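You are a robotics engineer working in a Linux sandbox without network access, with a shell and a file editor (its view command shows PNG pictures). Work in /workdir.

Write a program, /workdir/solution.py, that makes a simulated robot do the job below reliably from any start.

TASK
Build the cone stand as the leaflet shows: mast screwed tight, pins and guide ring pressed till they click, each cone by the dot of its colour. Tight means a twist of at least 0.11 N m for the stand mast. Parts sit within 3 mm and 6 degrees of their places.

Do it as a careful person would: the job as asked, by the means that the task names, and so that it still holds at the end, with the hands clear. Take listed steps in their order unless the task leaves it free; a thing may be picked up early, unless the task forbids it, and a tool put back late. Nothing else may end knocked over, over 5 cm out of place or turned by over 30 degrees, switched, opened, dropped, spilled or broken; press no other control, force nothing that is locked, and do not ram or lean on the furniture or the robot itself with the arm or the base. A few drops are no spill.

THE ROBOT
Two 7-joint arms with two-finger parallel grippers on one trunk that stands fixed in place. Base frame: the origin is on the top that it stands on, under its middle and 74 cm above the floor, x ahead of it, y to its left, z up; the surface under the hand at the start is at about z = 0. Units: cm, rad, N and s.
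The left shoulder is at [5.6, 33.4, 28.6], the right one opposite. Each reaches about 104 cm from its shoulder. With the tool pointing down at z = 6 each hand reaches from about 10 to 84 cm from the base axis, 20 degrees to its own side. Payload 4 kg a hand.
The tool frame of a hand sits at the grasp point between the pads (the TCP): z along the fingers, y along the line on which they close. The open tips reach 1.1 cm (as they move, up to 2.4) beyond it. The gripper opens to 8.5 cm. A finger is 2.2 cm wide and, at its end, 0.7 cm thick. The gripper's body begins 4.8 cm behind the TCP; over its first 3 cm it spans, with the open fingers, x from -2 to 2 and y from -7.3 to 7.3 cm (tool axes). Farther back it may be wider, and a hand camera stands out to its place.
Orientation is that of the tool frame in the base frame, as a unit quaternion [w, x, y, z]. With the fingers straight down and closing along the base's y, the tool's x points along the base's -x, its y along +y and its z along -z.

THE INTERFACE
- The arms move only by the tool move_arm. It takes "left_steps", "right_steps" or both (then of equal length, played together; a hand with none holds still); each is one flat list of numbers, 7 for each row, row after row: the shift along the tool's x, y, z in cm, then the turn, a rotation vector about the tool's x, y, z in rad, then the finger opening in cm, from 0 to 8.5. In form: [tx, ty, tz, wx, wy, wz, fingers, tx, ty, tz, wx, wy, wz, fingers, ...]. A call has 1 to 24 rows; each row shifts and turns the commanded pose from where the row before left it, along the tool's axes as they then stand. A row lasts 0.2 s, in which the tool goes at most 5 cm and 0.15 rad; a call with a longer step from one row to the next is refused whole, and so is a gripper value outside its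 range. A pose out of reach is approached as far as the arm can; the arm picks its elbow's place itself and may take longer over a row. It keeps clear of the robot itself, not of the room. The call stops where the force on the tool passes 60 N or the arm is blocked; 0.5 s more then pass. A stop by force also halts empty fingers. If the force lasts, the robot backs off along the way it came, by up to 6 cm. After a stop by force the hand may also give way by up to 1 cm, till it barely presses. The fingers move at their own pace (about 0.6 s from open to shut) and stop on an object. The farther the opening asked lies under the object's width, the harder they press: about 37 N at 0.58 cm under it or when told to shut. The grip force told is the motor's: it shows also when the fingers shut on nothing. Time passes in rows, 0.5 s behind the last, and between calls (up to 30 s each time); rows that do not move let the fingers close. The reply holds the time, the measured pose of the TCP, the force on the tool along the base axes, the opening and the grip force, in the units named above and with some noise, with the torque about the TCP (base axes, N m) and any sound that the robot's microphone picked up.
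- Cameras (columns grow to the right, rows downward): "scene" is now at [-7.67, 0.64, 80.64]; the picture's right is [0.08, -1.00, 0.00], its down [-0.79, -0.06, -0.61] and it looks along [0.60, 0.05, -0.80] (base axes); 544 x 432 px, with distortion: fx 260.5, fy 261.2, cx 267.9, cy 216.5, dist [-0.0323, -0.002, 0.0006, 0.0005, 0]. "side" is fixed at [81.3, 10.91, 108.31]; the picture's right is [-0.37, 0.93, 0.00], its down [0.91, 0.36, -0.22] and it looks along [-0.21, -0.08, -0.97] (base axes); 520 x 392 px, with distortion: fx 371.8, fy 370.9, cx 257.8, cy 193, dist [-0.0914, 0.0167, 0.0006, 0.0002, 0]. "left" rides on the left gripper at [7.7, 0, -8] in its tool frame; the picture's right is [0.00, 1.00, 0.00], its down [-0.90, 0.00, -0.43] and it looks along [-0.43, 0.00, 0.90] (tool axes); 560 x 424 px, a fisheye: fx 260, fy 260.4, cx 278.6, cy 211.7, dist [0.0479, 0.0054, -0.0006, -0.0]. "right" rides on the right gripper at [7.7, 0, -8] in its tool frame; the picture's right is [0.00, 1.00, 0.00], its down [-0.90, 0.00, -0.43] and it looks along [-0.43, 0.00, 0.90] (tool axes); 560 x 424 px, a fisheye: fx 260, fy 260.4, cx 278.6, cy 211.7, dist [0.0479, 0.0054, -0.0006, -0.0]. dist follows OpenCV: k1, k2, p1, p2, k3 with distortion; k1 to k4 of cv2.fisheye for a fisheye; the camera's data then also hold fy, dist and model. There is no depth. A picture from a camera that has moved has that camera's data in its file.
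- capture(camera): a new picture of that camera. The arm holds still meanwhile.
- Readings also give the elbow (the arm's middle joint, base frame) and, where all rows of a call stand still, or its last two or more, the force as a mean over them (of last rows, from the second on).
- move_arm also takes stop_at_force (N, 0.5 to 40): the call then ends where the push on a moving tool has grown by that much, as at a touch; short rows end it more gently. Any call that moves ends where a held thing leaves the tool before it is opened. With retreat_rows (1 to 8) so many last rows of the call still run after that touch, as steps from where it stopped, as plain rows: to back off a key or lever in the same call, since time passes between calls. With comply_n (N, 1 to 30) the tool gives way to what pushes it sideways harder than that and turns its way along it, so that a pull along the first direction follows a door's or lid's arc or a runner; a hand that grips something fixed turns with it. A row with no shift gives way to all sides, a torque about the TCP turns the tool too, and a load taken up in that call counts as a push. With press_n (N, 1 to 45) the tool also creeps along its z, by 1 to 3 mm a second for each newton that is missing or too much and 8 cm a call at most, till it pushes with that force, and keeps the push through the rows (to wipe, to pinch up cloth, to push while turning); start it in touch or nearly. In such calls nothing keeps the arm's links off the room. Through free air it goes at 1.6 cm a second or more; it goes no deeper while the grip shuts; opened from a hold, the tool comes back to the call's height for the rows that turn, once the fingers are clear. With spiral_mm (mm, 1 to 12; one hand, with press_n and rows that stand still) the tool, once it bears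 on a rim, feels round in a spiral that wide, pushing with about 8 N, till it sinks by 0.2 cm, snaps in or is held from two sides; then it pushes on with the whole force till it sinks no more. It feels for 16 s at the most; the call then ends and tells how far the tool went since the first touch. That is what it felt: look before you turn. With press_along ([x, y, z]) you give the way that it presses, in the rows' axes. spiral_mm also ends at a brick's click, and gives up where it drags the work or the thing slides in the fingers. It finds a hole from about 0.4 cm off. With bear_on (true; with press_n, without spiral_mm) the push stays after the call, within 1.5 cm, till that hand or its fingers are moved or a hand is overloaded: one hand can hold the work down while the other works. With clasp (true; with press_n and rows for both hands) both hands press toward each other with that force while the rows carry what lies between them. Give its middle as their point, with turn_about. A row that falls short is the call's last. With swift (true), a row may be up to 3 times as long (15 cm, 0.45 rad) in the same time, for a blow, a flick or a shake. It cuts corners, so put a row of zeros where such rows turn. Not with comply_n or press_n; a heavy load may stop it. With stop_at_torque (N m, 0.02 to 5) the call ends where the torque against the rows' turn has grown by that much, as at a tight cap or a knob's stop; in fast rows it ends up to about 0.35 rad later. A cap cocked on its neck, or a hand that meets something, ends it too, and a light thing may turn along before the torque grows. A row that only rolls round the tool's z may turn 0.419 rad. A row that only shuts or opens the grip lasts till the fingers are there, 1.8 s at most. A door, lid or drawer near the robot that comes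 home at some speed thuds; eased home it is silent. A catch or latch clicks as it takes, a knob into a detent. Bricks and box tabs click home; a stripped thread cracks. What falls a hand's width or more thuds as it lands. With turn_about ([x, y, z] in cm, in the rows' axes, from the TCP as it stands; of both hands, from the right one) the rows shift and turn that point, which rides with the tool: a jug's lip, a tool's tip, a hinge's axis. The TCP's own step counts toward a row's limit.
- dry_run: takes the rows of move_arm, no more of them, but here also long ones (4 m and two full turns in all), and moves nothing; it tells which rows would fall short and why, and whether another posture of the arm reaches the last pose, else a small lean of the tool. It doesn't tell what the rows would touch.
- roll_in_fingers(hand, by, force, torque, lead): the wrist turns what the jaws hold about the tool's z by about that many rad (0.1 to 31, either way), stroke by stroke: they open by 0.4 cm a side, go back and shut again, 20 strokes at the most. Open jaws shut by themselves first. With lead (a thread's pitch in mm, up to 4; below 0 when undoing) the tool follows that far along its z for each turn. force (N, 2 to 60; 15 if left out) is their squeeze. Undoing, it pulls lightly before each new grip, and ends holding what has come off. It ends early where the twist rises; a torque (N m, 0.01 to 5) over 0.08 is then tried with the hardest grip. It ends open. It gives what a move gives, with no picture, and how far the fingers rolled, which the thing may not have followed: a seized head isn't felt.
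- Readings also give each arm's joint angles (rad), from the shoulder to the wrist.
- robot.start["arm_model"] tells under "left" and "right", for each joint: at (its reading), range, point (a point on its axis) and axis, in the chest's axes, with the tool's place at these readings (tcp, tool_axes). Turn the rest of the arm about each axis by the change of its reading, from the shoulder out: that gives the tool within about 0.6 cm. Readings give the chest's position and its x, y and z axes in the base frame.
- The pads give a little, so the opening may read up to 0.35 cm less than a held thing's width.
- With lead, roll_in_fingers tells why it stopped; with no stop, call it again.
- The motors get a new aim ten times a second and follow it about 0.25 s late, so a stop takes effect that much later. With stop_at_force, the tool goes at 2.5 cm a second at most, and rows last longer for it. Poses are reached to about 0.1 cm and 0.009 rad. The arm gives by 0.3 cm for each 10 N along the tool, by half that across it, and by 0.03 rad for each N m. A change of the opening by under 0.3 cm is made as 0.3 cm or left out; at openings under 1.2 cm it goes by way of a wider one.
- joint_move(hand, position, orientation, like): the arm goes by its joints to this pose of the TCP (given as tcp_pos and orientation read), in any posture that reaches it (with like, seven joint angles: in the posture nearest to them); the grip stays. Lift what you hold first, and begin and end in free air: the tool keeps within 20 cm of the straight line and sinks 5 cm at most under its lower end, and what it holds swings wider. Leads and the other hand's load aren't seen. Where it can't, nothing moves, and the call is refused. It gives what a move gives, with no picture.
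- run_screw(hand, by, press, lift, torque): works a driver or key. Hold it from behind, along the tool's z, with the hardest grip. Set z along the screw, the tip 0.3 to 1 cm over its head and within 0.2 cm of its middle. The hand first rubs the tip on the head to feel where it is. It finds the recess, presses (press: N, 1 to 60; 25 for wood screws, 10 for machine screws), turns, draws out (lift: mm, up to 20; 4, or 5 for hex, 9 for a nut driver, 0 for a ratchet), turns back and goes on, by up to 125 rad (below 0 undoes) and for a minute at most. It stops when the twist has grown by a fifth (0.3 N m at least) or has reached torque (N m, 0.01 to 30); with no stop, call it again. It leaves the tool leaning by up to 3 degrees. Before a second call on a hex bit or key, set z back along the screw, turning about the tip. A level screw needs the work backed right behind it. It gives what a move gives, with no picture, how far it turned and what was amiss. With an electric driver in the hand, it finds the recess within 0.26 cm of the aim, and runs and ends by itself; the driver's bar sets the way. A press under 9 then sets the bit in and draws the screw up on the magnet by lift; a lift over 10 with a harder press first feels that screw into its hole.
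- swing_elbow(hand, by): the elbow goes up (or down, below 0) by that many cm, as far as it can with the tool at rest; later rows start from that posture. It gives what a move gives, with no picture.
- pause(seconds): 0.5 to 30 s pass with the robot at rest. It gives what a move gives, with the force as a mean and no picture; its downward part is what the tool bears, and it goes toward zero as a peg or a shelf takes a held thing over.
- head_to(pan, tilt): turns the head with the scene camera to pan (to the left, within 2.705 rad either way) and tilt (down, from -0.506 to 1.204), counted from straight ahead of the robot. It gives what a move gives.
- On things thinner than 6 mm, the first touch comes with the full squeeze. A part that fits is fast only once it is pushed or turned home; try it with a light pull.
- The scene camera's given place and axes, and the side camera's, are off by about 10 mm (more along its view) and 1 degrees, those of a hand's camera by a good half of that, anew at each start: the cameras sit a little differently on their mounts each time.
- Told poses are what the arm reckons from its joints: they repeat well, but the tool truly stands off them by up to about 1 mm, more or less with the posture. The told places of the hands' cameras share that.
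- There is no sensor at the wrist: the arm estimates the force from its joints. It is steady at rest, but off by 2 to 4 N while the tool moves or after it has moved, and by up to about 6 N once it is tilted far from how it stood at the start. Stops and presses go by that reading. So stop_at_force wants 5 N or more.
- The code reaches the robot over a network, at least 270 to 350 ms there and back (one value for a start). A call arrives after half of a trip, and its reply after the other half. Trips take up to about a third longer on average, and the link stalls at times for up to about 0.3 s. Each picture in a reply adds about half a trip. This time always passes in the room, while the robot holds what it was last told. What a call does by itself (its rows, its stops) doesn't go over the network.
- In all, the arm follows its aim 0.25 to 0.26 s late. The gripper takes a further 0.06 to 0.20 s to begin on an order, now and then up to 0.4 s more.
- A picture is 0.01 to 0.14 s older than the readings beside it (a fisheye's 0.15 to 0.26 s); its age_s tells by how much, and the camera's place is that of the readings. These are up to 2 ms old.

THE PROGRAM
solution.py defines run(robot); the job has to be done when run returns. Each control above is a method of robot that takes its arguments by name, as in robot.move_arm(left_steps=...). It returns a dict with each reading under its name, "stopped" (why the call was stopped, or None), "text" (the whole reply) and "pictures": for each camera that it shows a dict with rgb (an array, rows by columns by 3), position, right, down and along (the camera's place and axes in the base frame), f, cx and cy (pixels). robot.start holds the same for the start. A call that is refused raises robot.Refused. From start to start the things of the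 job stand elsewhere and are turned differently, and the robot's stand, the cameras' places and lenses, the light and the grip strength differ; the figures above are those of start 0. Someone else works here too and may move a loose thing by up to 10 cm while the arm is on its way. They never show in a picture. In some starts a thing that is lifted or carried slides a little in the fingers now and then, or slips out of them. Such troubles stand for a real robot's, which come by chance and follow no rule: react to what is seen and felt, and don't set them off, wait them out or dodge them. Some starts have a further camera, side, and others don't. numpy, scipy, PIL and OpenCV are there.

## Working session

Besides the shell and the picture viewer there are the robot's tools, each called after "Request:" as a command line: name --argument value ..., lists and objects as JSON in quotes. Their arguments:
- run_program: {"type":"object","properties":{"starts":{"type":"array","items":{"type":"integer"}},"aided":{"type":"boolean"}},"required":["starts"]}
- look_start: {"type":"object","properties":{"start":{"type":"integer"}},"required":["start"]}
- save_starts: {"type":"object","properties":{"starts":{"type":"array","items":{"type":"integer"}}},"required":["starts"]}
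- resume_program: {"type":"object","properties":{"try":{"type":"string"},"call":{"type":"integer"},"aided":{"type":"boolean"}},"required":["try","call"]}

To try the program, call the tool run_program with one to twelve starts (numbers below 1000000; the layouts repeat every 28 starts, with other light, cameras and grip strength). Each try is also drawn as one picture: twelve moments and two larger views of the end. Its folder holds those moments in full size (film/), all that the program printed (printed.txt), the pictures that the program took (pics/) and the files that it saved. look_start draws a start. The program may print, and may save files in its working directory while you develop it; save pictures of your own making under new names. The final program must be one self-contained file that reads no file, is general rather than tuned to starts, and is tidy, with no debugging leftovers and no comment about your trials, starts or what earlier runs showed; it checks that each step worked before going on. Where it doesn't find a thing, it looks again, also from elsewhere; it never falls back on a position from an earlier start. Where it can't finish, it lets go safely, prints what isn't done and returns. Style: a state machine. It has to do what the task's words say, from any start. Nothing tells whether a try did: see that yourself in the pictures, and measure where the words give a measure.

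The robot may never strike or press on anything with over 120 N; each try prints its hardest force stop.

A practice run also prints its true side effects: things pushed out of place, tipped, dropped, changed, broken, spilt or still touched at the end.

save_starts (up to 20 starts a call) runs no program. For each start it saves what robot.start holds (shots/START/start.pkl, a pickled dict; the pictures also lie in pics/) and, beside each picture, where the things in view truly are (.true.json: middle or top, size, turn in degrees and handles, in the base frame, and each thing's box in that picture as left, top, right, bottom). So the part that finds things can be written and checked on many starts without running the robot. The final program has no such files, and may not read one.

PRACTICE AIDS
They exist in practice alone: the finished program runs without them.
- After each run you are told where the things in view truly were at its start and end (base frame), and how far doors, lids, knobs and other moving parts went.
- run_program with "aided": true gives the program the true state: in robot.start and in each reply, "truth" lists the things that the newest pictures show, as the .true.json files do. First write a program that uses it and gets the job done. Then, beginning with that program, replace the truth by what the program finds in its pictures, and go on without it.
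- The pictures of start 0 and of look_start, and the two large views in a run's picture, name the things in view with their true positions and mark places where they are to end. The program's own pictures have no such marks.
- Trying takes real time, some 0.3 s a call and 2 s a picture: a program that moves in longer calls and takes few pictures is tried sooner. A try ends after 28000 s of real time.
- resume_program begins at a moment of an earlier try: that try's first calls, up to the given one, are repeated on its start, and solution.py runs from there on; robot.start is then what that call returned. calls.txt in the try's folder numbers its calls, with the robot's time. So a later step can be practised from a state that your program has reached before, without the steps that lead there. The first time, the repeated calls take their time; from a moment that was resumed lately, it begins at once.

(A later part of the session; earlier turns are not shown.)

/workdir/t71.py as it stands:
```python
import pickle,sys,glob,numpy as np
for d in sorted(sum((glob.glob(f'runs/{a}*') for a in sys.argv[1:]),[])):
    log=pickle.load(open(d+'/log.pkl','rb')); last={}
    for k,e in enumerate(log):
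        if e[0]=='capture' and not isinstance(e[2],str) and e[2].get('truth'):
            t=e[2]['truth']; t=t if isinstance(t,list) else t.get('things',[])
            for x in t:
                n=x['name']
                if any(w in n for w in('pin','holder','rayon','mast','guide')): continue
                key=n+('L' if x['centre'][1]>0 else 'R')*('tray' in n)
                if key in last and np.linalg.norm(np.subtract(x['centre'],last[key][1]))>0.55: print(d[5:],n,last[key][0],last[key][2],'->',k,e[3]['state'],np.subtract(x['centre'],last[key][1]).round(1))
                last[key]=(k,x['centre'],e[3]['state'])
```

Request:
run_program --starts '[150,151,152,153,154,155,156,157,158,159]' --aided true

```text
start 150: the program ran to its end; ended at 2158 s after 1087 calls; force stops 0; side effects: none; picture: runs/030_start150/film.png
truly, at the start (base frame, cm): cone stand base middle [51.9, 5.1, 1.7], turned 91.0 degrees; cone holder middle [56.7, -39.6, 2.6], turned -14.0 degrees; red rayon cone middle [44.6, -21.7, 5.5], turned -59.0 degrees; cone holder middle [62.1, -31.5, 2.6], turned 108.0 degrees; yellow rayon cone middle [49.0, -38.0, 5.5], turned 0.0 degrees; cone holder middle [58.9, -23.8, 2.6], turned 20.0 degrees; green rayon cone middle [49.1, -14.6, 5.5], turned 0.0 degrees; cone holder middle [59.0, -13.6, 2.6], turned -128.0 degrees; blue rayon cone middle [52.0, -29.2, 5.5], turned -9.0 degrees; spool pin middle [56.5, 42.5, 5.2], turned 0.0 degrees; spool pin middle [52.3, 42.5, 5.2], turned 0.0 degrees; spool pin middle [48.1, 42.5, 5.2], turned 0.0 degrees; spool pin middle [43.9, 42.5, 5.2], turned 0.0 degrees; stand mast middle [62.6, 31.1, 2.1], turned -180.0 degrees; guide ring middle [50.0, 27.5, 1.8], turned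 0.0 degrees; stand parts tray middle [53.5, 32.0, 1.0], turned 90.0 degrees
truly, at the end (base frame, cm): cone stand base middle [52.0, 3.1, 1.7], turned 94.0 degrees; cone holder middle [46.8, 7.8, 4.2], turned 103.0 degrees; red rayon cone middle [57.5, -1.6, 7.4], turned 112.0 degrees; cone holder middle [57.4, -1.6, 4.2], turned 170.0 degrees; yellow rayon cone middle [56.7, 8.4, 7.4], turned -162.0 degrees; cone holder middle [56.7, 8.4, 4.2], turned 9.0 degrees; green rayon cone middle [46.8, 7.8, 7.4], turned 168.0 degrees; cone holder middle [47.3, -2.2, 4.2], turned -78.0 degrees; blue rayon cone middle [47.3, -2.2, 7.4], turned 174.0 degrees; spool pin middle [57.4, -1.6, 5.0], turned -27.0 degrees; spool pin middle [46.7, 7.8, 5.0], turned 110.0 degrees; spool pin middle [47.4, -2.2, 5.0], turned -132.0 degrees; spool pin middle [56.7, 8.4, 5.0], turned 4.0 degrees; stand mast middle [52.0, 3.1, 12.9], turned -6.0 degrees; guide ring middle [52.0, 3.1, 23.6], turned 4.0 degrees; pink daisy t-shirt middle [30.4, -51.3, 3.2], its own corners (two of the hem, then the upper outer ends) [[30.0, -43.4, 0.1], [30.8, -50.6, 0.1], [20.6, -56.2, 0.1], [38.1, -45.8, 0.1]], the middle of its top edge [28.2, -59.7, 0.5], 21% lying open
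510s [233] DROP pin at [59.42, 1.59, 11.7]
517s [234] carry: the pin has left the fingers
734s [342] examine: the base is not where it was
769s [362] examine: the pin is not in the fingers as it was taken
782s [369] examine: the pin is not in the fingers as it was taken
912s [442] examine: the base is not where it was
961s [468] enter: the pin does not go in
1024s [501] DROP holder at [57.94, -5.34, 14.92]
1027s [502] carry: the holder has left the fingers
1107s [529] approach: the holder is not where it was
1445s [722] grasp: the holder has left the fingers
1502s [745] approach: the holder is not where it was
1768s [881] DROP cone at [43.63, -17.51, 20.76]
1772s [882] carry: the red cone has left the fingers
1823s [911] carry: the red cone has left the fingers
2158s [1087] The cone stand is built.

start 151: the program ran to its end; ended at 1816 s after 972 calls; force stops 0; side effects: none; picture: runs/030_start151/film.png
truly, at the start (base frame, cm): cone stand base middle [53.2, 3.4, 1.7], turned 2.0 degrees; cone holder middle [58.8, -37.9, 2.6], turned 1.0 degrees; red rayon cone middle [44.6, -21.7, 5.5], turned 166.0 degrees; cone holder middle [58.7, -30.3, 2.6], turned 1.0 degrees; yellow rayon cone middle [48.3, -38.3, 5.5], turned 1.0 degrees; cone holder middle [61.6, -21.0, 2.6], turned 170.0 degrees; green rayon cone middle [48.0, -14.9, 5.5], turned 1.0 degrees; cone holder middle [56.4, -14.6, 2.6], turned -83.0 degrees; blue rayon cone middle [45.1, -30.7, 5.5], turned 105.0 degrees; spool pin middle [56.1, 43.2, 5.2], turned -2.0 degrees; spool pin middle [51.9, 43.4, 5.2], turned -2.0 degrees; spool pin middle [47.7, 43.5, 5.2], turned -2.0 degrees; spool pin middle [43.5, 43.7, 5.2], turned -2.0 degrees; stand mast middle [61.7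, 31.6, 2.1], turned 178.0 degrees; guide ring middle [49.0, 28.5, 1.8], turned -2.0 degrees; stand parts tray middle [52.7, 32.8, 1.0], turned 88.0 degrees
truly, at the end (base frame, cm): cone stand base middle [52.9, 3.5, 1.7], turned 2.0 degrees; cone holder middle [58.0, -1.4, 4.2], turned 32.0 degrees; red rayon cone middle [48.2, -1.7, 7.4], turned -27.0 degrees; cone holder middle [57.8, 8.7, 4.2], turned 179.0 degrees; yellow rayon cone middle [58.0, -1.4, 7.4], turned 77.0 degrees; cone holder middle [48.1, -1.7, 4.2], turned -6.0 degrees; green rayon cone middle [57.8, 8.7, 7.4], turned 122.0 degrees; cone holder middle [47.8, 8.4, 4.2], turned 38.0 degrees; blue rayon cone middle [47.7, 8.3, 7.4], turned -163.0 degrees; spool pin middle [48.1, -1.6, 5.0], turned -1.0 degrees; spool pin middle [47.8, 8.4, 5.0], turned 89.0 degrees; spool pin middle [58.1, -1.3, 5.0], turned -91.0 degrees; spool pin middle [57.8, 8.7, 5.0], turned -9.0 degrees; stand mast middle [52.9, 3.5, 12.9], turned -8.0 degrees; guide ring middle [52.9, 3.5, 23.6], turned 2.0 degrees; pink daisy t-shirt middle [30.4, -51.3, 3.2], its own corners (two of the hem, then the upper outer ends) [[30.0, -43.4, 0.1], [30.8, -50.6, 0.1], [20.6, -56.2, 0.1], [38.1, -45.8, 0.1]], the middle of its top edge [28.2, -59.7, 0.5], 21% lying open
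468s [217] DROP pin at [58.1, 8.53, 6.97]
471s [218] align: the left arm was stopped: dropped on purpose
732s [347] DROP holder at [58.93, 6.82, 16.47]
738s heard thud in carry
738s [348] carry: the holder has left the fingers
968s [484] approach: the holder is not where it was
1250s [643] choose: no holder is found within reach
1526s [813] DROP cone at [57.8, 8.65, 18.84]
1530s [814] align: the green cone has left the fingers
1816s [972] The cone stand is built.

start 152: the program ran to its end; ended at 1377 s after 682 calls; force stops 0; side effects: none; picture: runs/030_start152/film.png
truly, at the start (base frame, cm): cone stand base middle [52.8, -7.6, 1.7], turned -82.0 degrees; cone holder middle [58.9, -48.8, 2.6], turned 1.0 degrees; red rayon cone middle [43.7, -33.0, 5.5], turned 155.0 degrees; cone holder middle [62.2, -41.0, 2.6], turned 146.0 degrees; yellow rayon cone middle [48.4, -49.3, 5.5], turned 1.0 degrees; cone holder middle [53.9, -34.4, 2.6], turned 178.0 degrees; green rayon cone middle [48.0, -25.9, 5.5], turned 1.0 degrees; cone holder middle [58.6, -24.7, 2.6], turned 12.0 degrees; blue rayon cone middle [48.3, -41.5, 5.5], turned 1.0 degrees; spool pin middle [55.7, 32.7, 5.2], turned -2.0 degrees; spool pin middle [51.5, 32.9, 5.2], turned -2.0 degrees; spool pin middle [47.3, 33.0, 5.2], turned -2.0 degrees; spool pin middle [43.1, 33.1, 5.2], turned -2.0 degrees; stand mast middle [61.4, 21.2, 2.1], turned 178.0 degrees; guide ring middle [46.9, 15.5, 1.8], turned 131.0 degrees; stand parts tray middle [52.4, 22.3, 1.0], turned 88.0 degrees
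truly, at the end (base frame, cm): cone stand base middle [52.5, -7.2, 1.7], turned -81.0 degrees; cone holder middle [56.7, -1.5, 4.2], turned 128.0 degrees; red rayon cone middle [46.8, -3.1, 7.4], turned -16.0 degrees; cone holder middle [58.1, -11.4, 4.2], turned -101.0 degrees; yellow rayon cone middle [48.3, -12.9, 7.4], turned 40.0 degrees; cone holder middle [46.8, -3.0, 4.2], turned -146.0 degrees; green rayon cone middle [58.1, -11.4, 7.4], turned -123.0 degrees; cone holder middle [48.3, -12.9, 4.2], turned -40.0 degrees; blue rayon cone middle [56.7, -1.6, 7.4], turned -170.0 degrees; spool pin middle [46.8, -3.0, 5.0], turned -54.0 degrees; spool pin middle [48.3, -12.9, 5.0], turned -85.0 degrees; spool pin middle [56.7, -1.5, 5.0], turned 4.0 degrees; spool pin middle [58.2, -11.4, 5.0], turned 4.0 degrees; stand mast middle [52.5, -7.2, 12.9], turned -96.0 degrees; guide ring middle [52.5, -7.2, 23.6], turned 100.0 degrees; pink daisy t-shirt middle [30.4, -61.3, 3.2], its own corners (two of the hem, then the upper outer ends) [[30.0, -53.4, 0.1], [30.8, -60.6, 0.1], [20.6, -66.2, 0.1], [38.1, -55.8, 0.1]], the middle of its top edge [28.2, -69.7, 0.5], 21% lying open
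198s [125] DROP mast at [52.92, 8.03, 18.58]
201s [126] hand_over: the mast has left the fingers
503s [230] approach: the pin is not where it was
990s [486] DROP cone at [58.15, -11.39, 18.83]
995s [487] align: the green cone has left the fingers
1209s [601] DROP ring at [48.96, 5.56, 23.61]
1213s heard thud in carry
1213s [602] carry: the guide ring has left the fingers
1377s [682] The cone stand is built.

start 153: the program ran to its end; ended at 1326 s after 660 calls; force stops 0; side effects: none; picture: runs/030_start153/film.png
truly, at the start (base frame, cm): cone stand base middle [47.9, 3.0, 1.7], turned 85.0 degrees; cone holder middle [60.5, -39.4, 2.6], turned -158.0 degrees; red rayon cone middle [44.4, -21.5, 5.5], turned -122.0 degrees; cone holder middle [59.5, -29.8, 2.6], turned 0.0 degrees; yellow rayon cone middle [49.2, -36.3, 5.5], turned 37.0 degrees; cone holder middle [59.5, -22.2, 2.6], turned 0.0 degrees; green rayon cone middle [51.8, -13.7, 5.5], turned -97.0 degrees; cone holder middle [60.3, -13.6, 2.6], turned 175.0 degrees; blue rayon cone middle [53.3, -24.5, 5.5], turned -172.0 degrees; spool pin middle [55.9, 42.3, 5.2], turned -5.0 degrees; spool pin middle [51.7, 42.7, 5.2], turned -5.0 degrees; spool pin middle [47.5, 43.1, 5.2], turned -5.0 degrees; spool pin middle [43.3, 43.4, 5.2], turned -5.0 degrees; stand mast middle [60.9, 30.5, 2.1], turned 175.0 degrees; guide ring middle [48.1, 28.0, 1.8], turned -5.0 degrees; cone stand leaflet middle [21.7, -3.3, 13.3], turned 81.0 degrees
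truly, at the end (base frame, cm): cone stand base middle [47.8, 3.1, 1.7], turned 85.0 degrees; cone holder middle [53.2, 7.6, 4.2], turned -113.0 degrees; red rayon cone middle [52.2, -2.3, 7.4], turned -127.0 degrees; cone holder middle [43.2, 8.5, 4.2], turned 160.0 degrees; yellow rayon cone middle [53.1, 7.5, 7.4], turned -48.0 degrees; cone holder middle [42.4, -1.5, 4.2], turned 144.0 degrees; green rayon cone middle [43.1, 8.4, 7.4], turned -27.0 degrees; cone holder middle [52.3, -2.4, 4.2], turned 140.0 degrees; blue rayon cone middle [42.3, -1.5, 7.4], turned 4.0 degrees; spool pin middle [53.2, 7.6, 5.0], turned -11.0 degrees; spool pin middle [42.4, -1.5, 5.0], turned -11.0 degrees; spool pin middle [43.2, 8.5, 5.0], turned 79.0 degrees; spool pin middle [52.3, -2.3, 5.0], turned -11.0 degrees; stand mast middle [47.8, 3.1, 12.9], turned 1.0 degrees; guide ring middle [47.8, 3.1, 23.6], turned -5.0 degrees; pink daisy t-shirt middle [30.4, -51.3, 3.2], its own corners (two of the hem, then the upper outer ends) [[30.0, -43.4, 0.1], [30.8, -50.6, 0.1], [20.6, -56.2, 0.1], [38.1, -45.8, 0.1]], the middle of its top edge [28.2, -59.7, 0.5], 21% lying open
704s [334] DROP holder at [53.15, 7.55, 14.31]
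709s [335] align: the holder has left the fingers
917s [444] DROP cone at [53.54, 6.07, 20.94]
920s heard thud in carry
920s [445] carry: the yellow cone has left the fingers
1219s [599] DROP ring at [47.78, 3.08, 27.43]
1223s [600] align: the guide ring has left the fingers
1326s [660] The cone stand is built.

start 154: the program ran to its end; ended at 2558 s after 1539 calls; force stops 0; side effects: cones yellow on the floor; picture: runs/030_start154/film.png
truly, at the start (base frame, cm): cone stand base middle [51.6, 1.8, 1.7], turned 91.0 degrees; cone holder middle [45.2, -38.0, 2.6], turned 29.0 degrees; red rayon cone middle [49.0, -22.1, 5.5], turned 0.0 degrees; cone holder middle [59.5, -29.8, 2.6], turned 0.0 degrees; yellow rayon cone middle [52.8, -38.6, 5.5], turned -9.0 degrees; cone holder middle [60.8, -20.7, 2.6], turned -166.0 degrees; green rayon cone middle [47.5, -14.6, 5.5], turned 29.0 degrees; cone holder middle [59.5, -14.6, 2.6], turned 0.0 degrees; blue rayon cone middle [49.0, -29.9, 5.5], turned 0.0 degrees; spool pin middle [57.5, 42.5, 5.2], turned 5.0 degrees; spool pin middle [53.3, 42.2, 5.2], turned 5.0 degrees; spool pin middle [49.1, 41.8, 5.2], turned 5.0 degrees; spool pin middle [44.9, 41.5, 5.2], turned 5.0 degrees; stand mast middle [64.5, 31.7, 2.1], turned -175.0 degrees; guide ring middle [50.8, 29.5, 1.8], turned 127.0 degrees; cone tray middle [53.5, -26.0, 0.5], turned 90.0 degrees
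truly, at the end (base frame, cm): cone stand base middle [51.5, 1.9, 1.7], turned 91.0 degrees; cone holder middle [46.6, -3.2, 4.2], turned -89.0 degrees; red rayon cone middle [56.5, -3.1, 7.4], turned -88.0 degrees; cone holder middle [56.3, 7.0, 4.2], turned -7.0 degrees; yellow rayon cone middle [86.5, 11.9, -72.0], turned -137.0 degrees; cone holder middle [56.6, -3.0, 4.2], turned -107.0 degrees; green rayon cone middle [46.5, 6.7, 7.4], turned -161.0 degrees; cone holder middle [46.4, 6.8, 4.2], turned 41.0 degrees; blue rayon cone middle [46.6, -3.1, 7.4], turned 61.0 degrees; spool pin middle [46.6, -3.2, 5.0], turned 12.0 degrees; spool pin middle [46.4, 6.8, 5.0], turned 97.0 degrees; spool pin middle [56.4, 7.0, 5.0], turned 8.0 degrees; spool pin middle [56.6, -3.0, 5.0], turned -53.0 degrees; stand mast middle [51.5, 1.9, 12.9], turned -8.0 degrees; guide ring middle [50.8, 29.5, 1.8], turned 127.0 degrees; pink daisy t-shirt middle [30.4, -51.3, 3.2], its own corners (two of the hem, then the upper outer ends) [[30.0, -43.4, 0.1], [30.8, -50.6, 0.1], [20.6, -56.2, 0.1], [38.1, -45.8, 0.1]], the middle of its top edge [28.2, -59.7, 0.5], 21% lying open
514s [223] enter: the pin does not go in
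780s [349] DROP holder at [56.4, 7.03, 14.22]
784s [350] align: the holder has left the fingers
838s [381] grasp: the holder has left the fingers
1012s [482] DROP cone at [56.46, -6.88, 23.69]
1020s heard thud, thud in carry
1020s [483] carry: the yellow cone has left the fingers
1365s [684] grasp: the right arm was stopped: stopped in row 5 (right hand): the held thing left the tool; the commanded pose is now the measured one
1367s [685] recover: the blue cone has left the fingers
1609s [847] choose: no yellow cone is found within reach
1753s [959] choose: no yellow cone is found within reach
1933s [1081] choose: no yellow cone is found within reach
2090s [1197] choose: no yellow cone is found within reach
2238s [1309] choose: no yellow cone is found within reach
2388s [1421] choose: no yellow cone is found within reach
2545s [1537] choose: no yellow cone is found within reach
2558s [1539] Not done: yellow cone, guide ring

start 155: the program ran to its end; ended at 1356 s after 684 calls; force stops 0; side effects: none; picture: runs/030_start155/film.png
truly, at the start (base frame, cm): cone stand base middle [50.9, -7.7, 1.7], turned -81.0 degrees; cone holder middle [59.5, -47.4, 2.6], turned 0.0 degrees; red rayon cone middle [46.8, -31.5, 5.5], turned -138.0 degrees; cone holder middle [59.5, -39.8, 2.6], turned 0.0 degrees; yellow rayon cone middle [46.4, -48.4, 5.5], turned -25.0 degrees; cone holder middle [59.5, -32.2, 2.6], turned 0.0 degrees; green rayon cone middle [49.0, -24.3, 5.5], turned 0.0 degrees; cone holder middle [59.5, -24.6, 2.6], turned 0.0 degrees; blue rayon cone middle [46.5, -39.4, 5.5], turned -157.0 degrees; spool pin middle [56.3, 32.1, 5.2], turned 1.0 degrees; spool pin middle [52.1, 32.0, 5.2], turned 1.0 degrees; spool pin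 middle [47.9, 32.0, 5.2], turned 1.0 degrees; spool pin middle [43.7, 31.9, 5.2], turned 1.0 degrees; stand mast middle [62.5, 20.8, 2.1], turned -179.0 degrees; guide ring middle [50.0, 17.0, 1.8], turned 1.0 degrees; stand parts tray middle [53.5, 21.6, 1.0], turned 91.0 degrees
truly, at the end (base frame, cm): cone stand base middle [50.7, -7.4, 1.7], turned -81.0 degrees; cone holder middle [44.9, -3.2, 4.2], turned 153.0 degrees; red rayon cone middle [45.0, -3.2, 7.4], turned 50.0 degrees; cone holder middle [54.8, -1.8, 4.2], turned 75.0 degrees; yellow rayon cone middle [46.5, -13.1, 7.4], turned -167.0 degrees; cone holder middle [46.4, -13.1, 4.2], turned -150.0 degrees; green rayon cone middle [56.4, -11.6, 7.4], turned -66.0 degrees; cone holder middle [56.3, -11.6, 4.2], turned 53.0 degrees; blue rayon cone middle [54.9, -1.8, 7.4], turned -59.0 degrees; spool pin middle [56.3, -11.6, 5.0], turned -80.0 degrees; spool pin middle [54.9, -1.8, 5.0], turned 9.0 degrees; spool pin middle [46.4, -13.1, 5.0], turned 25.0 degrees; spool pin middle [45.0, -3.2, 5.0], turned -23.0 degrees; stand mast middle [50.7, -7.4, 12.9], turned 4.0 degrees; guide ring middle [50.7, -7.4, 23.6], turned 9.0 degrees; pink daisy t-shirt middle [30.4, -61.3, 3.2], its own corners (two of the hem, then the upper outer ends) [[30.0, -53.4, 0.1], [30.8, -60.6, 0.1], [20.6, -66.2, 0.1], [38.1, -55.8, 0.1]], the middle of its top edge [28.2, -69.7, 0.5], 21% lying open
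197s [124] DROP mast at [59.49, 16.38, 11.37]
202s heard thud in hand_over
202s [125] hand_over: the mast has left the fingers
521s [237] DROP pin at [55.63, -0.2, 18.83]
527s heard thud in carry
527s [238] carry: the pin has left the fingers
673s [305] approach: a pin nearby is not where it was
803s heard snap in insert
859s heard snap in insert
888s [422] DROP holder at [57.91, -30.26, 13.63]
892s [423] carry: the holder has left the fingers
1356s [684] The cone stand is built.

start 156: the program ran to its end; ended at 1422 s after 728 calls; force stops 0; side effects: none; picture: runs/030_start156/film.png
truly, at the start (base frame, cm): cone stand base middle [60.1, 3.2, 1.7], turned -162.0 degrees; cone holder middle [59.5, -37.4, 2.6], turned 0.0 degrees; red rayon cone middle [49.0, -22.1, 5.5], turned 0.0 degrees; cone holder middle [57.6, -30.6, 2.6], turned -158.0 degrees; yellow rayon cone middle [45.8, -37.6, 5.5], turned 59.0 degrees; cone holder middle [55.8, -22.6, 2.6], turned 179.0 degrees; green rayon cone middle [50.3, -12.9, 5.5], turned 88.0 degrees; cone holder middle [59.5, -14.6, 2.6], turned 0.0 degrees; blue rayon cone middle [45.9, -29.0, 5.5], turned -97.0 degrees; spool pin middle [55.2, 43.1, 5.2], turned -3.0 degrees; spool pin middle [51.0, 43.3, 5.2], turned -3.0 degrees; spool pin middle [46.8, 43.6, 5.2], turned -3.0 degrees; spool pin middle [42.6, 43.8, 5.2], turned -3.0 degrees; stand mast middle [60.6, 31.3, 2.1], turned 177.0 degrees; guide ring middle [47.9, 28.5, 1.8], turned -3.0 degrees; stand parts tray middle [51.6, 32.8, 1.0], turned 87.0 degrees
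truly, at the end (base frame, cm): cone stand base middle [59.6, 3.3, 1.7], turned -162.0 degrees; cone holder middle [56.5, -3.1, 4.2], turned -166.0 degrees; red rayon cone middle [62.9, 9.6, 7.4], turned 3.0 degrees; cone holder middle [66.0, 0.1, 4.2], turned -168.0 degrees; yellow rayon cone middle [53.3, 6.5, 7.4], turned -84.0 degrees; cone holder middle [53.3, 6.4, 4.2], turned -50.0 degrees; green rayon cone middle [56.5, -3.0, 7.4], turned 96.0 degrees; cone holder middle [62.8, 9.6, 4.2], turned -6.0 degrees; blue rayon cone middle [66.0, 0.2, 7.4], turned 101.0 degrees; spool pin middle [53.3, 6.5, 5.0], turned -60.0 degrees; spool pin middle [56.5, -3.0, 5.0], turned -71.0 degrees; spool pin middle [66.0, 0.1, 5.0], turned 14.0 degrees; spool pin middle [62.8, 9.6, 5.0], turned -49.0 degrees; stand mast middle [59.6, 3.3, 12.9], turned -5.0 degrees; guide ring middle [59.6, 3.3, 23.6], turned 20.0 degrees; pink daisy t-shirt middle [30.4, -51.3, 3.2], its own corners (two of the hem, then the upper outer ends) [[30.0, -43.4, 0.1], [30.8, -50.6, 0.1], [20.6, -56.2, 0.1], [38.1, -45.8, 0.1]], the middle of its top edge [28.2, -59.7, 0.5], 21% lying open
192s [125] DROP mast at [57.23, 21.33, 12.68]
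197s [126] hand_over: the mast has left the fingers
634s [296] carry: the pin has left the fingers
812s [390] DROP holder at [62.32, -20.51, 13.52]
818s heard thud in carry
818s [391] carry: the holder has left the fingers
902s [439] approach: the holder is not where it was
1320s [667] DROP ring at [51.22, 21.14, 17.09]
1324s [668] carry: the guide ring has left the fingers
1422s [728] The cone stand is built.

start 157: the program ran to its end; ended at 1271 s after 645 calls; force stops 0; side effects: none; picture: runs/030_start157/film.png
truly, at the start (base frame, cm): cone stand base middle [49.7, -1.9, 1.7], turned 44.0 degrees; cone holder middle [22.8, -33.8, 2.6], turned 65.0 degrees; red rayon cone middle [25.8, -14.2, 5.5], turned -46.0 degrees; cone holder middle [27.5, -27.1, 2.6], turned -46.0 degrees; yellow rayon cone middle [11.9, -22.6, 5.5], turned 27.0 degrees; cone holder middle [33.0, -21.8, 2.6], turned -46.0 degrees; green rayon cone middle [30.6, -9.2, 5.5], turned 14.0 degrees; cone holder middle [38.5, -16.5, 2.6], turned -46.0 degrees; blue rayon cone middle [21.3, -19.8, 5.5], turned -151.0 degrees; spool pin middle [76.8, 25.7, 5.2], turned -42.0 degrees; spool pin middle [73.7, 28.5, 5.2], turned -42.0 degrees; spool pin middle [70.6, 31.3, 5.2], turned -42.0 degrees; spool pin middle [67.5, 34.1, 5.2], turned -42.0 degrees; stand mast middle [73.7, 13.2, 2.1], turned 138.0 degrees; guide ring middle [60.0, 19.2, 1.8], turned -174.0 degrees; cone tray middle [26.1, -20.1, 0.5], turned 44.0 degrees
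truly, at the end (base frame, cm): cone stand base middle [49.5, -1.8, 1.7], turned 44.0 degrees; cone holder middle [42.4, -1.7, 4.2], turned 94.0 degrees; red rayon cone middle [49.3, -8.9, 7.4], turned 43.0 degrees; cone holder middle [49.6, 5.2, 4.2], turned 88.0 degrees; yellow rayon cone middle [56.5, -1.8, 7.4], turned 45.0 degrees; cone holder middle [49.3, -8.9, 4.2], turned 21.0 degrees; green rayon cone middle [49.7, 5.2, 7.4], turned 103.0 degrees; cone holder middle [56.5, -1.9, 4.2], turned -114.0 degrees; blue rayon cone middle [42.4, -1.7, 7.4], turned -122.0 degrees; spool pin middle [42.4, -1.7, 5.0], turned 32.0 degrees; spool pin middle [49.6, 5.3, 5.0], turned -119.0 degrees; spool pin middle [49.3, -8.9, 5.0], turned -132.0 degrees; spool pin middle [56.6, -2.0, 5.0], turned 54.0 degrees; stand mast middle [49.5, -1.8, 12.9], turned 4.0 degrees; guide ring middle [49.5, -1.8, 23.6], turned -136.0 degrees
486s [224] DROP pin at [56.83, -2.09, 6.83]
488s [225] align: the left arm was stopped: dropped on purpose
510s heard snap in insert
943s [468] DROP cone at [56.55, -1.88, 19.06]
948s [469] align: the yellow cone has left the fingers
1160s [580] DROP ring at [55.74, 10.2, 21.73]
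1165s [581] carry: the guide ring has left the fingers
1270s [645] The cone stand is built.

start 158: the program ran to its end; ended at 1570 s after 780 calls; force stops 0; side effects: none; picture: runs/030_start158/film.png
truly, at the start (base frame, cm): cone stand base middle [52.2, 2.8, 1.7], turned 84.0 degrees; cone holder middle [59.1, -36.3, 2.6], turned -1.0 degrees; red rayon cone middle [44.7, -21.8, 5.5], turned 59.0 degrees; cone holder middle [51.8, -21.4, 2.6], turned -175.0 degrees; yellow rayon cone middle [46.0, -36.7, 5.5], turned -138.0 degrees; cone holder middle [61.7, -22.2, 2.6], turned -175.0 degrees; green rayon cone middle [52.3, -12.5, 5.5], turned -144.0 degrees; cone holder middle [59.4, -13.5, 2.6], turned -1.0 degrees; blue rayon cone middle [59.6, -29.1, 5.5], turned -85.0 degrees; spool pin middle [57.8, 42.2, 5.2], turned 1.0 degrees; spool pin middle [53.6, 42.2, 5.2], turned 1.0 degrees; spool pin middle [49.4, 42.1, 5.2], turned 1.0 degrees; spool pin middle [45.2, 42.1, 5.2], turned 1.0 degrees; stand mast middle [63.9, 30.9, 2.1], turned 1.0 degrees; guide ring middle [49.6, 24.3, 1.8], turned 98.0 degrees; cone tray middle [53.2, -24.8, 0.5], turned 89.0 degrees
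truly, at the end (base frame, cm): cone stand base middle [51.9, 3.0, 1.7], turned 83.0 degrees; cone holder middle [46.3, -1.3, 4.2], turned 31.0 degrees; red rayon cone middle [56.1, -2.7, 7.4], turned 127.0 degrees; cone holder middle [56.1, -2.6, 4.2], turned 148.0 degrees; yellow rayon cone middle [57.5, 7.3, 7.4], turned -45.0 degrees; cone holder middle [57.4, 7.3, 4.2], turned 139.0 degrees; green rayon cone middle [47.5, 8.5, 7.4], turned 98.0 degrees; cone holder middle [47.6, 8.6, 4.2], turned -32.0 degrees; blue rayon cone middle [46.4, -1.4, 7.4], turned 87.0 degrees; spool pin middle [46.2, -1.3, 5.0], turned 23.0 degrees; spool pin middle [47.5, 8.6, 5.0], turned 84.0 degrees; spool pin middle [56.2, -2.6, 5.0], turned -96.0 degrees; spool pin middle [57.5, 7.3, 5.0], turned -7.0 degrees; stand mast middle [51.9, 3.0, 12.9], turned -13.0 degrees; guide ring middle [51.9, 3.0, 23.6], turned -96.0 degrees; pink daisy t-shirt middle [30.4, -51.3, 3.2], its own corners (two of the hem, then the upper outer ends) [[30.0, -43.4, 0.1], [30.8, -50.6, 0.1], [20.6, -56.2, 0.1], [38.1, -45.8, 0.1]], the middle of its top edge [28.2, -59.7, 0.5], 21% lying open
745s [343] DROP holder at [57.87, -1.74, 17.81]
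752s heard thud in carry
752s [344] carry: the holder has left the fingers
842s [384] carry: the holder has left the fingers
960s [452] approach: the holder is not where it was
1127s [541] examine: the base is not where it was
1235s [594] DROP cone at [57.55, 7.3, 18.87]
1240s [595] align: the yellow cone has left the fingers
1456s [715] DROP ring at [51.29, 15.94, 21.84]
1461s heard thud in carry
1461s [716] carry: the guide ring has left the fingers
1569s [780] The cone stand is built.

start 159: the program ran to its end; ended at 1455 s after 689 calls; force stops 0; side effects: none; picture: runs/030_start159/film.png
truly, at the start (base frame, cm): cone stand base middle [51.6, 2.4, 1.7], turned 89.0 degrees; cone holder middle [59.5, -37.4, 2.6], turned 0.0 degrees; red rayon cone middle [49.0, -22.1, 5.5], turned 0.0 degrees; cone holder middle [62.9, -30.0, 2.6], turned 71.0 degrees; yellow rayon cone middle [51.4, -37.1, 5.5], turned 51.0 degrees; cone holder middle [59.5, -22.2, 2.6], turned 0.0 degrees; green rayon cone middle [49.0, -14.3, 5.5], turned 0.0 degrees; cone holder middle [57.1, -16.3, 2.6], turned -87.0 degrees; blue rayon cone middle [49.0, -29.9, 5.5], turned 0.0 degrees; spool pin middle [58.4, 42.4, 5.2], turned 1.0 degrees; spool pin middle [54.2, 42.3, 5.2], turned 1.0 degrees; spool pin middle [50.0, 42.2, 5.2], turned 1.0 degrees; spool pin middle [45.8, 42.1, 5.2], turned 1.0 degrees; stand mast middle [64.7, 31.1, 2.1], turned -179.0 degrees; guide ring middle [50.8, 24.8, 1.8], turned -55.0 degrees; cone stand leaflet middle [22.1, -4.2, 13.3], turned 86.0 degrees
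truly, at the end (base frame, cm): cone stand base middle [51.5, 2.5, 1.7], turned 89.0 degrees; cone holder middle [46.6, 7.5, 4.2], turned 67.0 degrees; red rayon cone middle [56.5, -2.6, 7.4], turned -91.0 degrees; cone holder middle [46.4, -2.5, 4.2], turned -178.0 degrees; yellow rayon cone middle [56.5, 7.3, 7.4], turned -145.0 degrees; cone holder middle [56.6, 7.4, 4.2], turned 108.0 degrees; green rayon cone middle [46.7, 7.5, 7.4], turned 164.0 degrees; cone holder middle [56.4, -2.6, 4.2], turned -103.0 degrees; blue rayon cone middle [46.3, -2.4, 7.4], turned 179.0 degrees; spool pin middle [46.4, -2.4, 5.0], turned 40.0 degrees; spool pin middle [46.6, 7.6, 5.0], turned 109.0 degrees; spool pin middle [56.4, -2.6, 5.0], turned -72.0 degrees; spool pin middle [56.6, 7.4, 5.0], turned 17.0 degrees; stand mast middle [51.5, 2.5, 12.9], turned -11.0 degrees; guide ring middle [51.5, 2.5, 23.6], turned -91.0 degrees; pink daisy t-shirt middle [30.4, -51.3, 3.2], its own corners (two of the hem, then the upper outer ends) [[30.0, -43.4, 0.1], [30.8, -50.6, 0.1], [20.6, -56.2, 0.1], [38.1, -45.8, 0.1]], the middle of its top edge [28.2, -59.7, 0.5], 21% lying open
648s heard snap in insert
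770s [338] DROP holder at [57.15, 6.75, 17.08]
774s heard thud in carry
774s [339] carry: the holder has left the fingers
1025s [473] DROP cone at [51.33, -37.11, 21.02]
1029s [474] carry: the yellow cone has left the fingers
1348s [629] DROP ring at [51.2, 20.66, 13.96]
1352s [630] carry: the guide ring has left the fingers
1454s [689] The cone stand is built.
```

```bash
cd /workdir; export OMP_NUM_THREADS=1 OPENBLAS_NUM_THREADS=1; (python t74.py 030_start15{0..4} > o1.txt 2>&1 & python t74.py 030_start15{5..9} > o2.txt 2>&1; wait); cat o1.txt o2.txt | grep -v start_thread | cut -c1-140; python t71.py 030_start15{0..9} 2>&1 | cut -c1-200 | tail -40
```

```text
030_start150 217 travels
030_start151 191 travels
030_start152 119 travels
030_start153 116 travels
030_start154 633 align right red cone pin min -0.0 ends 1.5 -0.0 at [56.6 -2.9 18.8]
030_start154 345 travels
030_start155 115 travels
030_start156 126 travels
030_start157 106 travels
030_start158 744 carry left guide ring green cone min -0.0 ends 0.0 5.0 at [51.2 17.3  8.7]
030_start158 139 travels
030_start159 120 travels
030_start150 cone stand base 331 approach -> 342 examine [ 0.3 -2.   0. ]
030_start150 stand parts tray 331 approach -> 342 examine [-1.3 -3.7  0. ]
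030_start152 stand parts tray 146 approach -> 159 hand_over [-0.6 -0.5  0. ]
```

```bash
cd /workdir && awk '/DROP pin/,/DROP holder/' runs/030_start150/dev.txt | grep -v "cpu.* \(align\|enter\|insert\|settle\|release\|carry\|recover\|click\) $" | sed -e 's/survey 1[0-9]:.*| \([^|]*L\)/survey .. \1/' | cut -c1-190 | head -120
```

```text
!! DROP pin at [59.42, 1.59, 11.7]
      [234]   dropped on purpose  
!! carry: the pin has left the fingers
   562s [258] cpu  4.1 survey .. pin [55.2, -0.2, 2.4]L
   562s [258] cpu  0.9 choose pin at [55.25, -0.19, 2.4] left cost 9.2 op 2.6 h 7.040000000000001 lean 67 -> [57.02, 0.1, 0.6] SET [35.88, 30.0, 4.48]
      fit_resting pin x1 share 0.91  moved [0.05, -0.02, -0.0] [-0.0, 0.0, -0.2] ERR [0.09, 0.0, -0.01] tilt 93/93 was ERR [0.05, 0.01, -0.0] 
   587s [266] cpu  1.7 approach [55.29, -0.2, 2.39]
   598s [273] cpu  0.0 grasp op 0.78 in hand [-5.63, 0.0, 5.16] axis [0.92, -0.001, -0.392] base [51.98, 5.05, 0.0] 0.5
      [278]  {'stop_at_force': 6} touch  
   616s [280] cpu  1.4 set_aside 
   637s [296] cpu  1.3 survey .. pin [33.0, 30.1, 0.5]L
   637s [296] cpu  0.8 choose pin at [56.52, 42.47, 5.16] left cost 1.3 op 2.6 h 3.85 lean 0 -> [57.02, 0.1, 0.6]
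      fit_resting pin x1 share 0.93  moved [-0.02, 0.05, -0.0] [-0.0, -0.0, -0.0] ERR [0.01, 0.02, -0.04] tilt 0/0 was ERR [0.02, -0.03, -0.04] 
   644s [300] cpu  0.2 approach [56.51, 42.52, 5.16]
   653s [304] cpu  0.0 grasp op 0.81 in hand [-0.03, 0.01, 4.39] axis [-0.001, -0.002, -1.0] base [51.98, 5.05, 0.0] 0.5
      fit_held pin x2 share 0.78  moved [-0.05, 0.0, 0.0] [0.0, 0.2, 0.0] ERR [0.01, -0.05, -0.05] tilt 0/0 was ERR [0.05, -0.05, -0.05] 
   683s [315] cpu  3.2 examine op 0.81 in hand [-0.08, 0.01, 4.39] axis [0.002, -0.002, -1.0] base [51.96, 5.06, 0.0] 0.5
      [316]     at [0.05, -0.02, 2.47] ax [0.0, 0.002] F [-1.0, -0.2, 0.0] op 0.81
      [317]  {'stop_at_force': 6} touch  at [0.03, -0.04, 1.45] ax [0.0, 0.002] F [0.5, 0.6, 1.5] op 0.81
      [318]  {'press_n': 12}   at [-0.01, -0.01, 1.05] ax [-0.006, 0.006] F [1.6, 1.1, 10.4] op 0.81
      [319]  {'stop_at_force': 6} touch  at [-0.07, 0.02, 0.9] ax [-0.008, 0.008] F [2.1, -1.2, 0.2] op 0.81
      [320]  {'press_n': 16}   at [-0.07, 0.03, 0.9] ax [-0.014, 0.01] F [2.2, -1.3, 16.2] op 0.81
      [321]  {'press_n': 24}  snap at [-0.04, 0.07, 0.57] ax [-0.016, 0.01] F [2.9, -2.4, 23.5] op 0.81
      [322]  {'press_n': 16}   at [-0.05, 0.07, 0.57] ax [-0.014, 0.008] F [3.9, -3.0, 14.8] op 0.81
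      fit seated pin x1 share 0.93 moved [-0.02, 0.01, 0.0] [-0.1, -0.2, 0.0] ERR [0.09, 0.03, 0.0] tilt 0/1
   705s [327] cpu  0.2 verify base [51.88, 5.16, 0.0] 0.4
   705s [327] cpu  0.6 choose pin at [48.13, 42.51, 5.11] left cost 1.7 op 2.6 h 3.85 lean 0 -> [46.84, 10.12, 0.6]
      fit_resting pin x1 share 0.93  moved [-0.03, 0.03, 0.0] [-0.0, -0.0, 0.0] ERR [-0.0, 0.04, -0.09] tilt 0/0 was ERR [0.03, 0.01, -0.09] 
   714s [331] cpu  0.9 approach [48.1, 42.54, 5.11]
   725s [337] cpu  0.0 grasp op 0.81 in hand [-0.05, -0.0, 4.46] axis [0.003, 0.0, -1.0] base [51.88, 5.16, 0.0] 0.4
      fit base_in mast x1 share 0.32 moved [0.24, 0.18, -0.0] [0.0, -0.0, -0.0] ERR [0.02, 2.14, -0.0] tilt 0/0
   734s [342] cpu  0.1 examine op 0.78 in hand [-0.05, -0.0, 4.46] axis [0.003, 0.0, -1.0] base [51.88, 5.16, 0.0] 0.4
!! examine: the base is not where it was
   748s [351] cpu  1.0 relocate base [52.11, 3.06, 0.0] 4.0 leaflet [20.5, -4.1, 0.0] 83
      fit_held pin x2 share 0.26  moved [0.01, -0.16, -0.33] [-0.5, -0.0, 0.0] ERR [0.13, -1.39, 3.32] tilt 0/35 was ERR [0.12, -1.26, 3.65] 
   769s [362] cpu  0.9 examine op 0.78 in hand [-0.05, -0.0, 4.46] axis [0.003, 0.0, -1.0] base [52.11, 3.02, 0.0] 4.0
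!! examine: the pin is not in the fingers as it was taken
      fit_held pin x2 share 0.30 SLID moved [0.0, 0.05, -1.34] [-0.0, -0.0, -0.0] ERR [0.11, -1.22, 2.27] tilt 0/36 was ERR [0.11, -1.27, 3.61] 
   782s [369] cpu  1.1 examine op 0.78 in hand [-0.05, -0.0, 4.46] axis [0.003, 0.0, -1.0] base [52.1, 3.02, 0.0] 3.9
!! examine: the pin is not in the fingers as it was taken
      [374]  {'stop_at_force': 6} touch  
      [375]  {'stop_at_force': 8} touch  
   800s [377] cpu  0.1 put_down 
   820s [393] cpu  3.3 survey .. pin [33.2, 40.4, 0.6]L
   820s [393] cpu  0.6 choose pin at [33.22, 40.43, 0.56] left cost 9.1 op 2.6 h 3.85 lean 57 -> [47.46, -2.31, 0.6]
      fit_resting pin x1 share 0.93  moved [-0.02, -0.04, 0.0] [-0.0, 0.0, -0.1] ERR [0.01, -0.01, -0.04] tilt 93/93 was ERR [0.02, 0.03, -0.04] 
   829s [397] cpu  0.2 approach [33.21, 40.39, 0.56]
   837s [401] cpu  0.0 grasp op 0.78 in hand [-2.15, 0.01, 4.11] axis [0.842, -0.002, -0.54] base [52.1, 3.02, 0.0] 3.9
      fit_held pin x2 share 0.79  moved [0.02, -0.03, 0.0] [-0.2, -0.2, 0.1] ERR [0.1, -0.01, -0.05] tilt 1/0 was ERR [0.1, 0.01, -0.05] 
   856s [411] cpu  1.0 examine op 0.78 in hand [-2.13, 0.01, 4.14] axis [0.839, -0.001, -0.544] base [52.22, 3.09, 0.0] 3.9
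      [412]     at [0.09, -0.04, 2.53] ax [-0.001, 0.001] F [3.7, 0.5, 1.2] op 0.78
      [413]     at [-0.09, -0.0, 2.49] ax [-0.001, 0.001] F [3.8, -0.9, 0.4] op 0.78
      [414]     at [-0.01, -0.02, 2.45] ax [0.0, 0.001] F [2.3, 0.1, 0.9] op 0.78
      [415]  {'stop_at_force': 6} touch  at [0.02, -0.11, 1.39] ax [0.0, 0.003] F [3.9, 1.3, 1.3] op 0.78
      [416]  {'press_n': 12}   at [0.0, -0.13, 1.1] ax [-0.008, 0.016] F [3.6, 0.4, 11.7] op 0.78
      [417]  {'stop_at_force': 6} touch  at [-0.05, -0.1, 0.98] ax [-0.005, 0.01] F [3.2, -1.3, 1.3] op 0.78
      [418]  {'press_n': 16}   at [-0.07, -0.06, 0.97] ax [-0.014, 0.018] F [3.0, -0.9, 15.7] op 0.78
      [419]  {'press_n': 24}  snap at [-0.07, 0.01, 0.62] ax [-0.019, 0.023] F [3.4, -0.9, 22.4] op 0.78
      [420]  {'press_n': 16}   at [-0.07, 0.01, 0.62] ax [-0.011, 0.017] F [3.1, -1.1, 14.2] op 0.78
      fit base_in mast x1 share 0.89 moved [0.04, 0.02, 0.0] [0.0, 0.0, -0.0] ERR [0.17, 0.01, 0.0] tilt 0/0
      fit seated pin x1 share 0.82 moved [-0.14, 0.03, -0.0] [0.1, -0.0, 0.0] ERR [0.14, -0.11, -0.0] tilt 0/2
   881s [425] cpu  0.1 verify base [52.22, 3.09, 0.0] 3.9
   881s [425] cpu  0.3 choose pin at [32.94, 29.9, 0.38] left cost 8.9 op 2.6 h 3.85 lean 57 -> [46.89, 7.74, 0.6]
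      fit_resting pin x1 share 0.78  moved [-0.33, 0.09, -0.01] [0.0, -0.0, -0.0] ERR [-0.38, -0.01, -0.22] tilt 93/93 was ERR [-0.06, -0.1, -0.22] 
   893s [431] cpu  0.2 approach [32.62, 29.99, 0.38]
   903s [437] cpu  0.0 grasp op 0.78 in hand [-2.06, 0.02, 4.17] axis [0.84, -0.005, -0.542] base [52.22, 3.09, 0.0] 3.9
      fit base_in mast x1 share 0.88 moved [-0.01, 0.05, -0.0] [0.0, -0.0, 0.0] ERR [-0.02, -0.06, -0.0] tilt 0/0
   912s [442] cpu  0.2 examine op 0.78 in hand [-2.06, 0.02, 4.17] axis [0.84, -0.005, -0.542] base [52.22, 3.09, 0.0] 3.9
!! examine: the base is not where it was
   927s [451] cpu  1.5 relocate base [52.02, 3.16, 0.0] 3.7 leaflet [20.5, -4.1, 0.0] 83
      fit_held pin x2 share 0.84 SLID moved [0.18, 0.37, 0.17] [1.6, -0.9, 0.1] ERR [0.01, 0.05, -0.14] tilt 2/0 was ERR [-0.09, -0.19, -0.31] 
   949s [462] cpu  1.4 examine op 0.78 in hand [-2.14, 0.03, 3.74] axis [0.857, -0.003, -0.515] base [52.13, 3.0, 0.0] 3.5
      [463]     at [0.03, -0.07, 2.48] ax [-0.005, 0.003] F [3.9, -0.4, 1.0] op 0.78
      [464]     at [0.04, 0.04, 2.48] ax [-0.006, 0.004] F [3.0, -1.2, -0.2] op 0.78
      [465]  {'stop_at_force': 6} touch  at [0.03, 0.04, 1.65] ax [-0.006, 0.004] F [3.3, -1.6, 1.3] op 0.78
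      [466]  {'press_n': 12}   at [0.03, 0.04, 1.65] ax [-0.004, 0.017] F [3.0, -1.2, 11.7] op 0.78
      [467]  {'press_n': 20}   at [0.03, 0.04, 1.66] ax [-0.003, 0.026] F [3.9, -1.0, 18.9] op 0.78
      [468]  {'press_n': 5}   at [0.04, 0.04, 1.63] ax [-0.005, 0.01] F [1.5, 0.7, 5.3] op 0.78
!! enter: the pin does not go in
      fit_held pin x2 share 0.82  moved [-0.02, -0.02, 0.06] [-0.7, 0.3, 0.0] ERR [0.06, -0.01, -0.11] tilt 1/3 was ERR [0.06, -0.03, -0.17] 
   974s [475] cpu  1.1 examine op 0.78 in hand [-2.07, 0.03, 3.73] axis [0.851, -0.003, -0.526] base [52.12, 3.01, 0.0] 3.5
      [476]     at [-0.04, -0.02, 2.23] ax [0.001, 0.011] F [3.4, -0.9, 0.2] op 0.78
      [477]     at [0.05, -0.0, 2.58] ax [0.0, 0.003] F [2.3, -0.3, -0.5] op 0.78
      [478]  {'stop_at_force': 6} touch  at [0.05, -0.02, 1.71] ax [0.002, 0.009] F [2.7, 0.7, 0.3] op 0.78
      [479]  {'press_n': 12}   at [0.05, -0.02, 1.71] ax [0.003, 0.014] F [3.8, -2.2, 10.4] op 0.78
      [480]  {'press_n': 9, 'spiral_mm': 3} stopped in row 6 (left hand): it sank and bears again, or is held from two sides; the commanded pose is now the measured one  at [-0.01, 0.22, 0.9
      [481]  {'stop_at_force': 6} touch  at [-0.01, 0.21, 0.97] ax [-0.026, -0.021] F [2.3, -0.3, 1.4] op 0.78
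      [482]  {'press_n': 16}  snap at [0.0, 0.21, 0.55] ax [-0.027, -0.008] F [5.9, -3.2, 10.8] op 0.78
      [483]  {'press_n': 16}   at [-0.0, 0.21, 0.54] ax [-0.024, -0.005] F [5.2, -2.8, 15.5] op 0.78
      fit base_in mast x1 share 0.78 moved [0.05, -0.19, 0.0] [0.0, -0.1, -0.0] ERR [0.16, -0.28, 0.0] tilt 0/0
      fit seated pin x1 share 0.90 moved [-0.11, 0.1, -0.0] [-0.3, -0.5, 0.0] ERR [-0.03, 0.02, -0.0] tilt 1/1
   999s [488] cpu  0.2 verify base [52.12, 3.01, 0.0] 3.5
   999s [488] cpu  0.7 choose holder at [59.02, -13.52, 2.57] right cost 0.6 op 4.4 h 3.7 lean 0 -> [57.42, -1.67, 2.1]
      fit_resting holder x1 share 0.80  moved [0.02, -0.01, -0.01] [0.0, 0.0, -0.0] ERR [0.04, 0.08, -0.03] tilt 0/0 was ERR [0.02, 0.08, -0.03] 
  1015s [495] cpu  0.3 approach [59.04, -13.52, 2.57]
  1024s [500] cpu  0.0 grasp op 2.33 in hand [-0.02, -0.01, 4.23] axis [-0.006, 0.002, -1.0] base [52.12, 3.01, 0.0] 3.5
!! DROP holder at [57.94, -5.34, 14.92]
```

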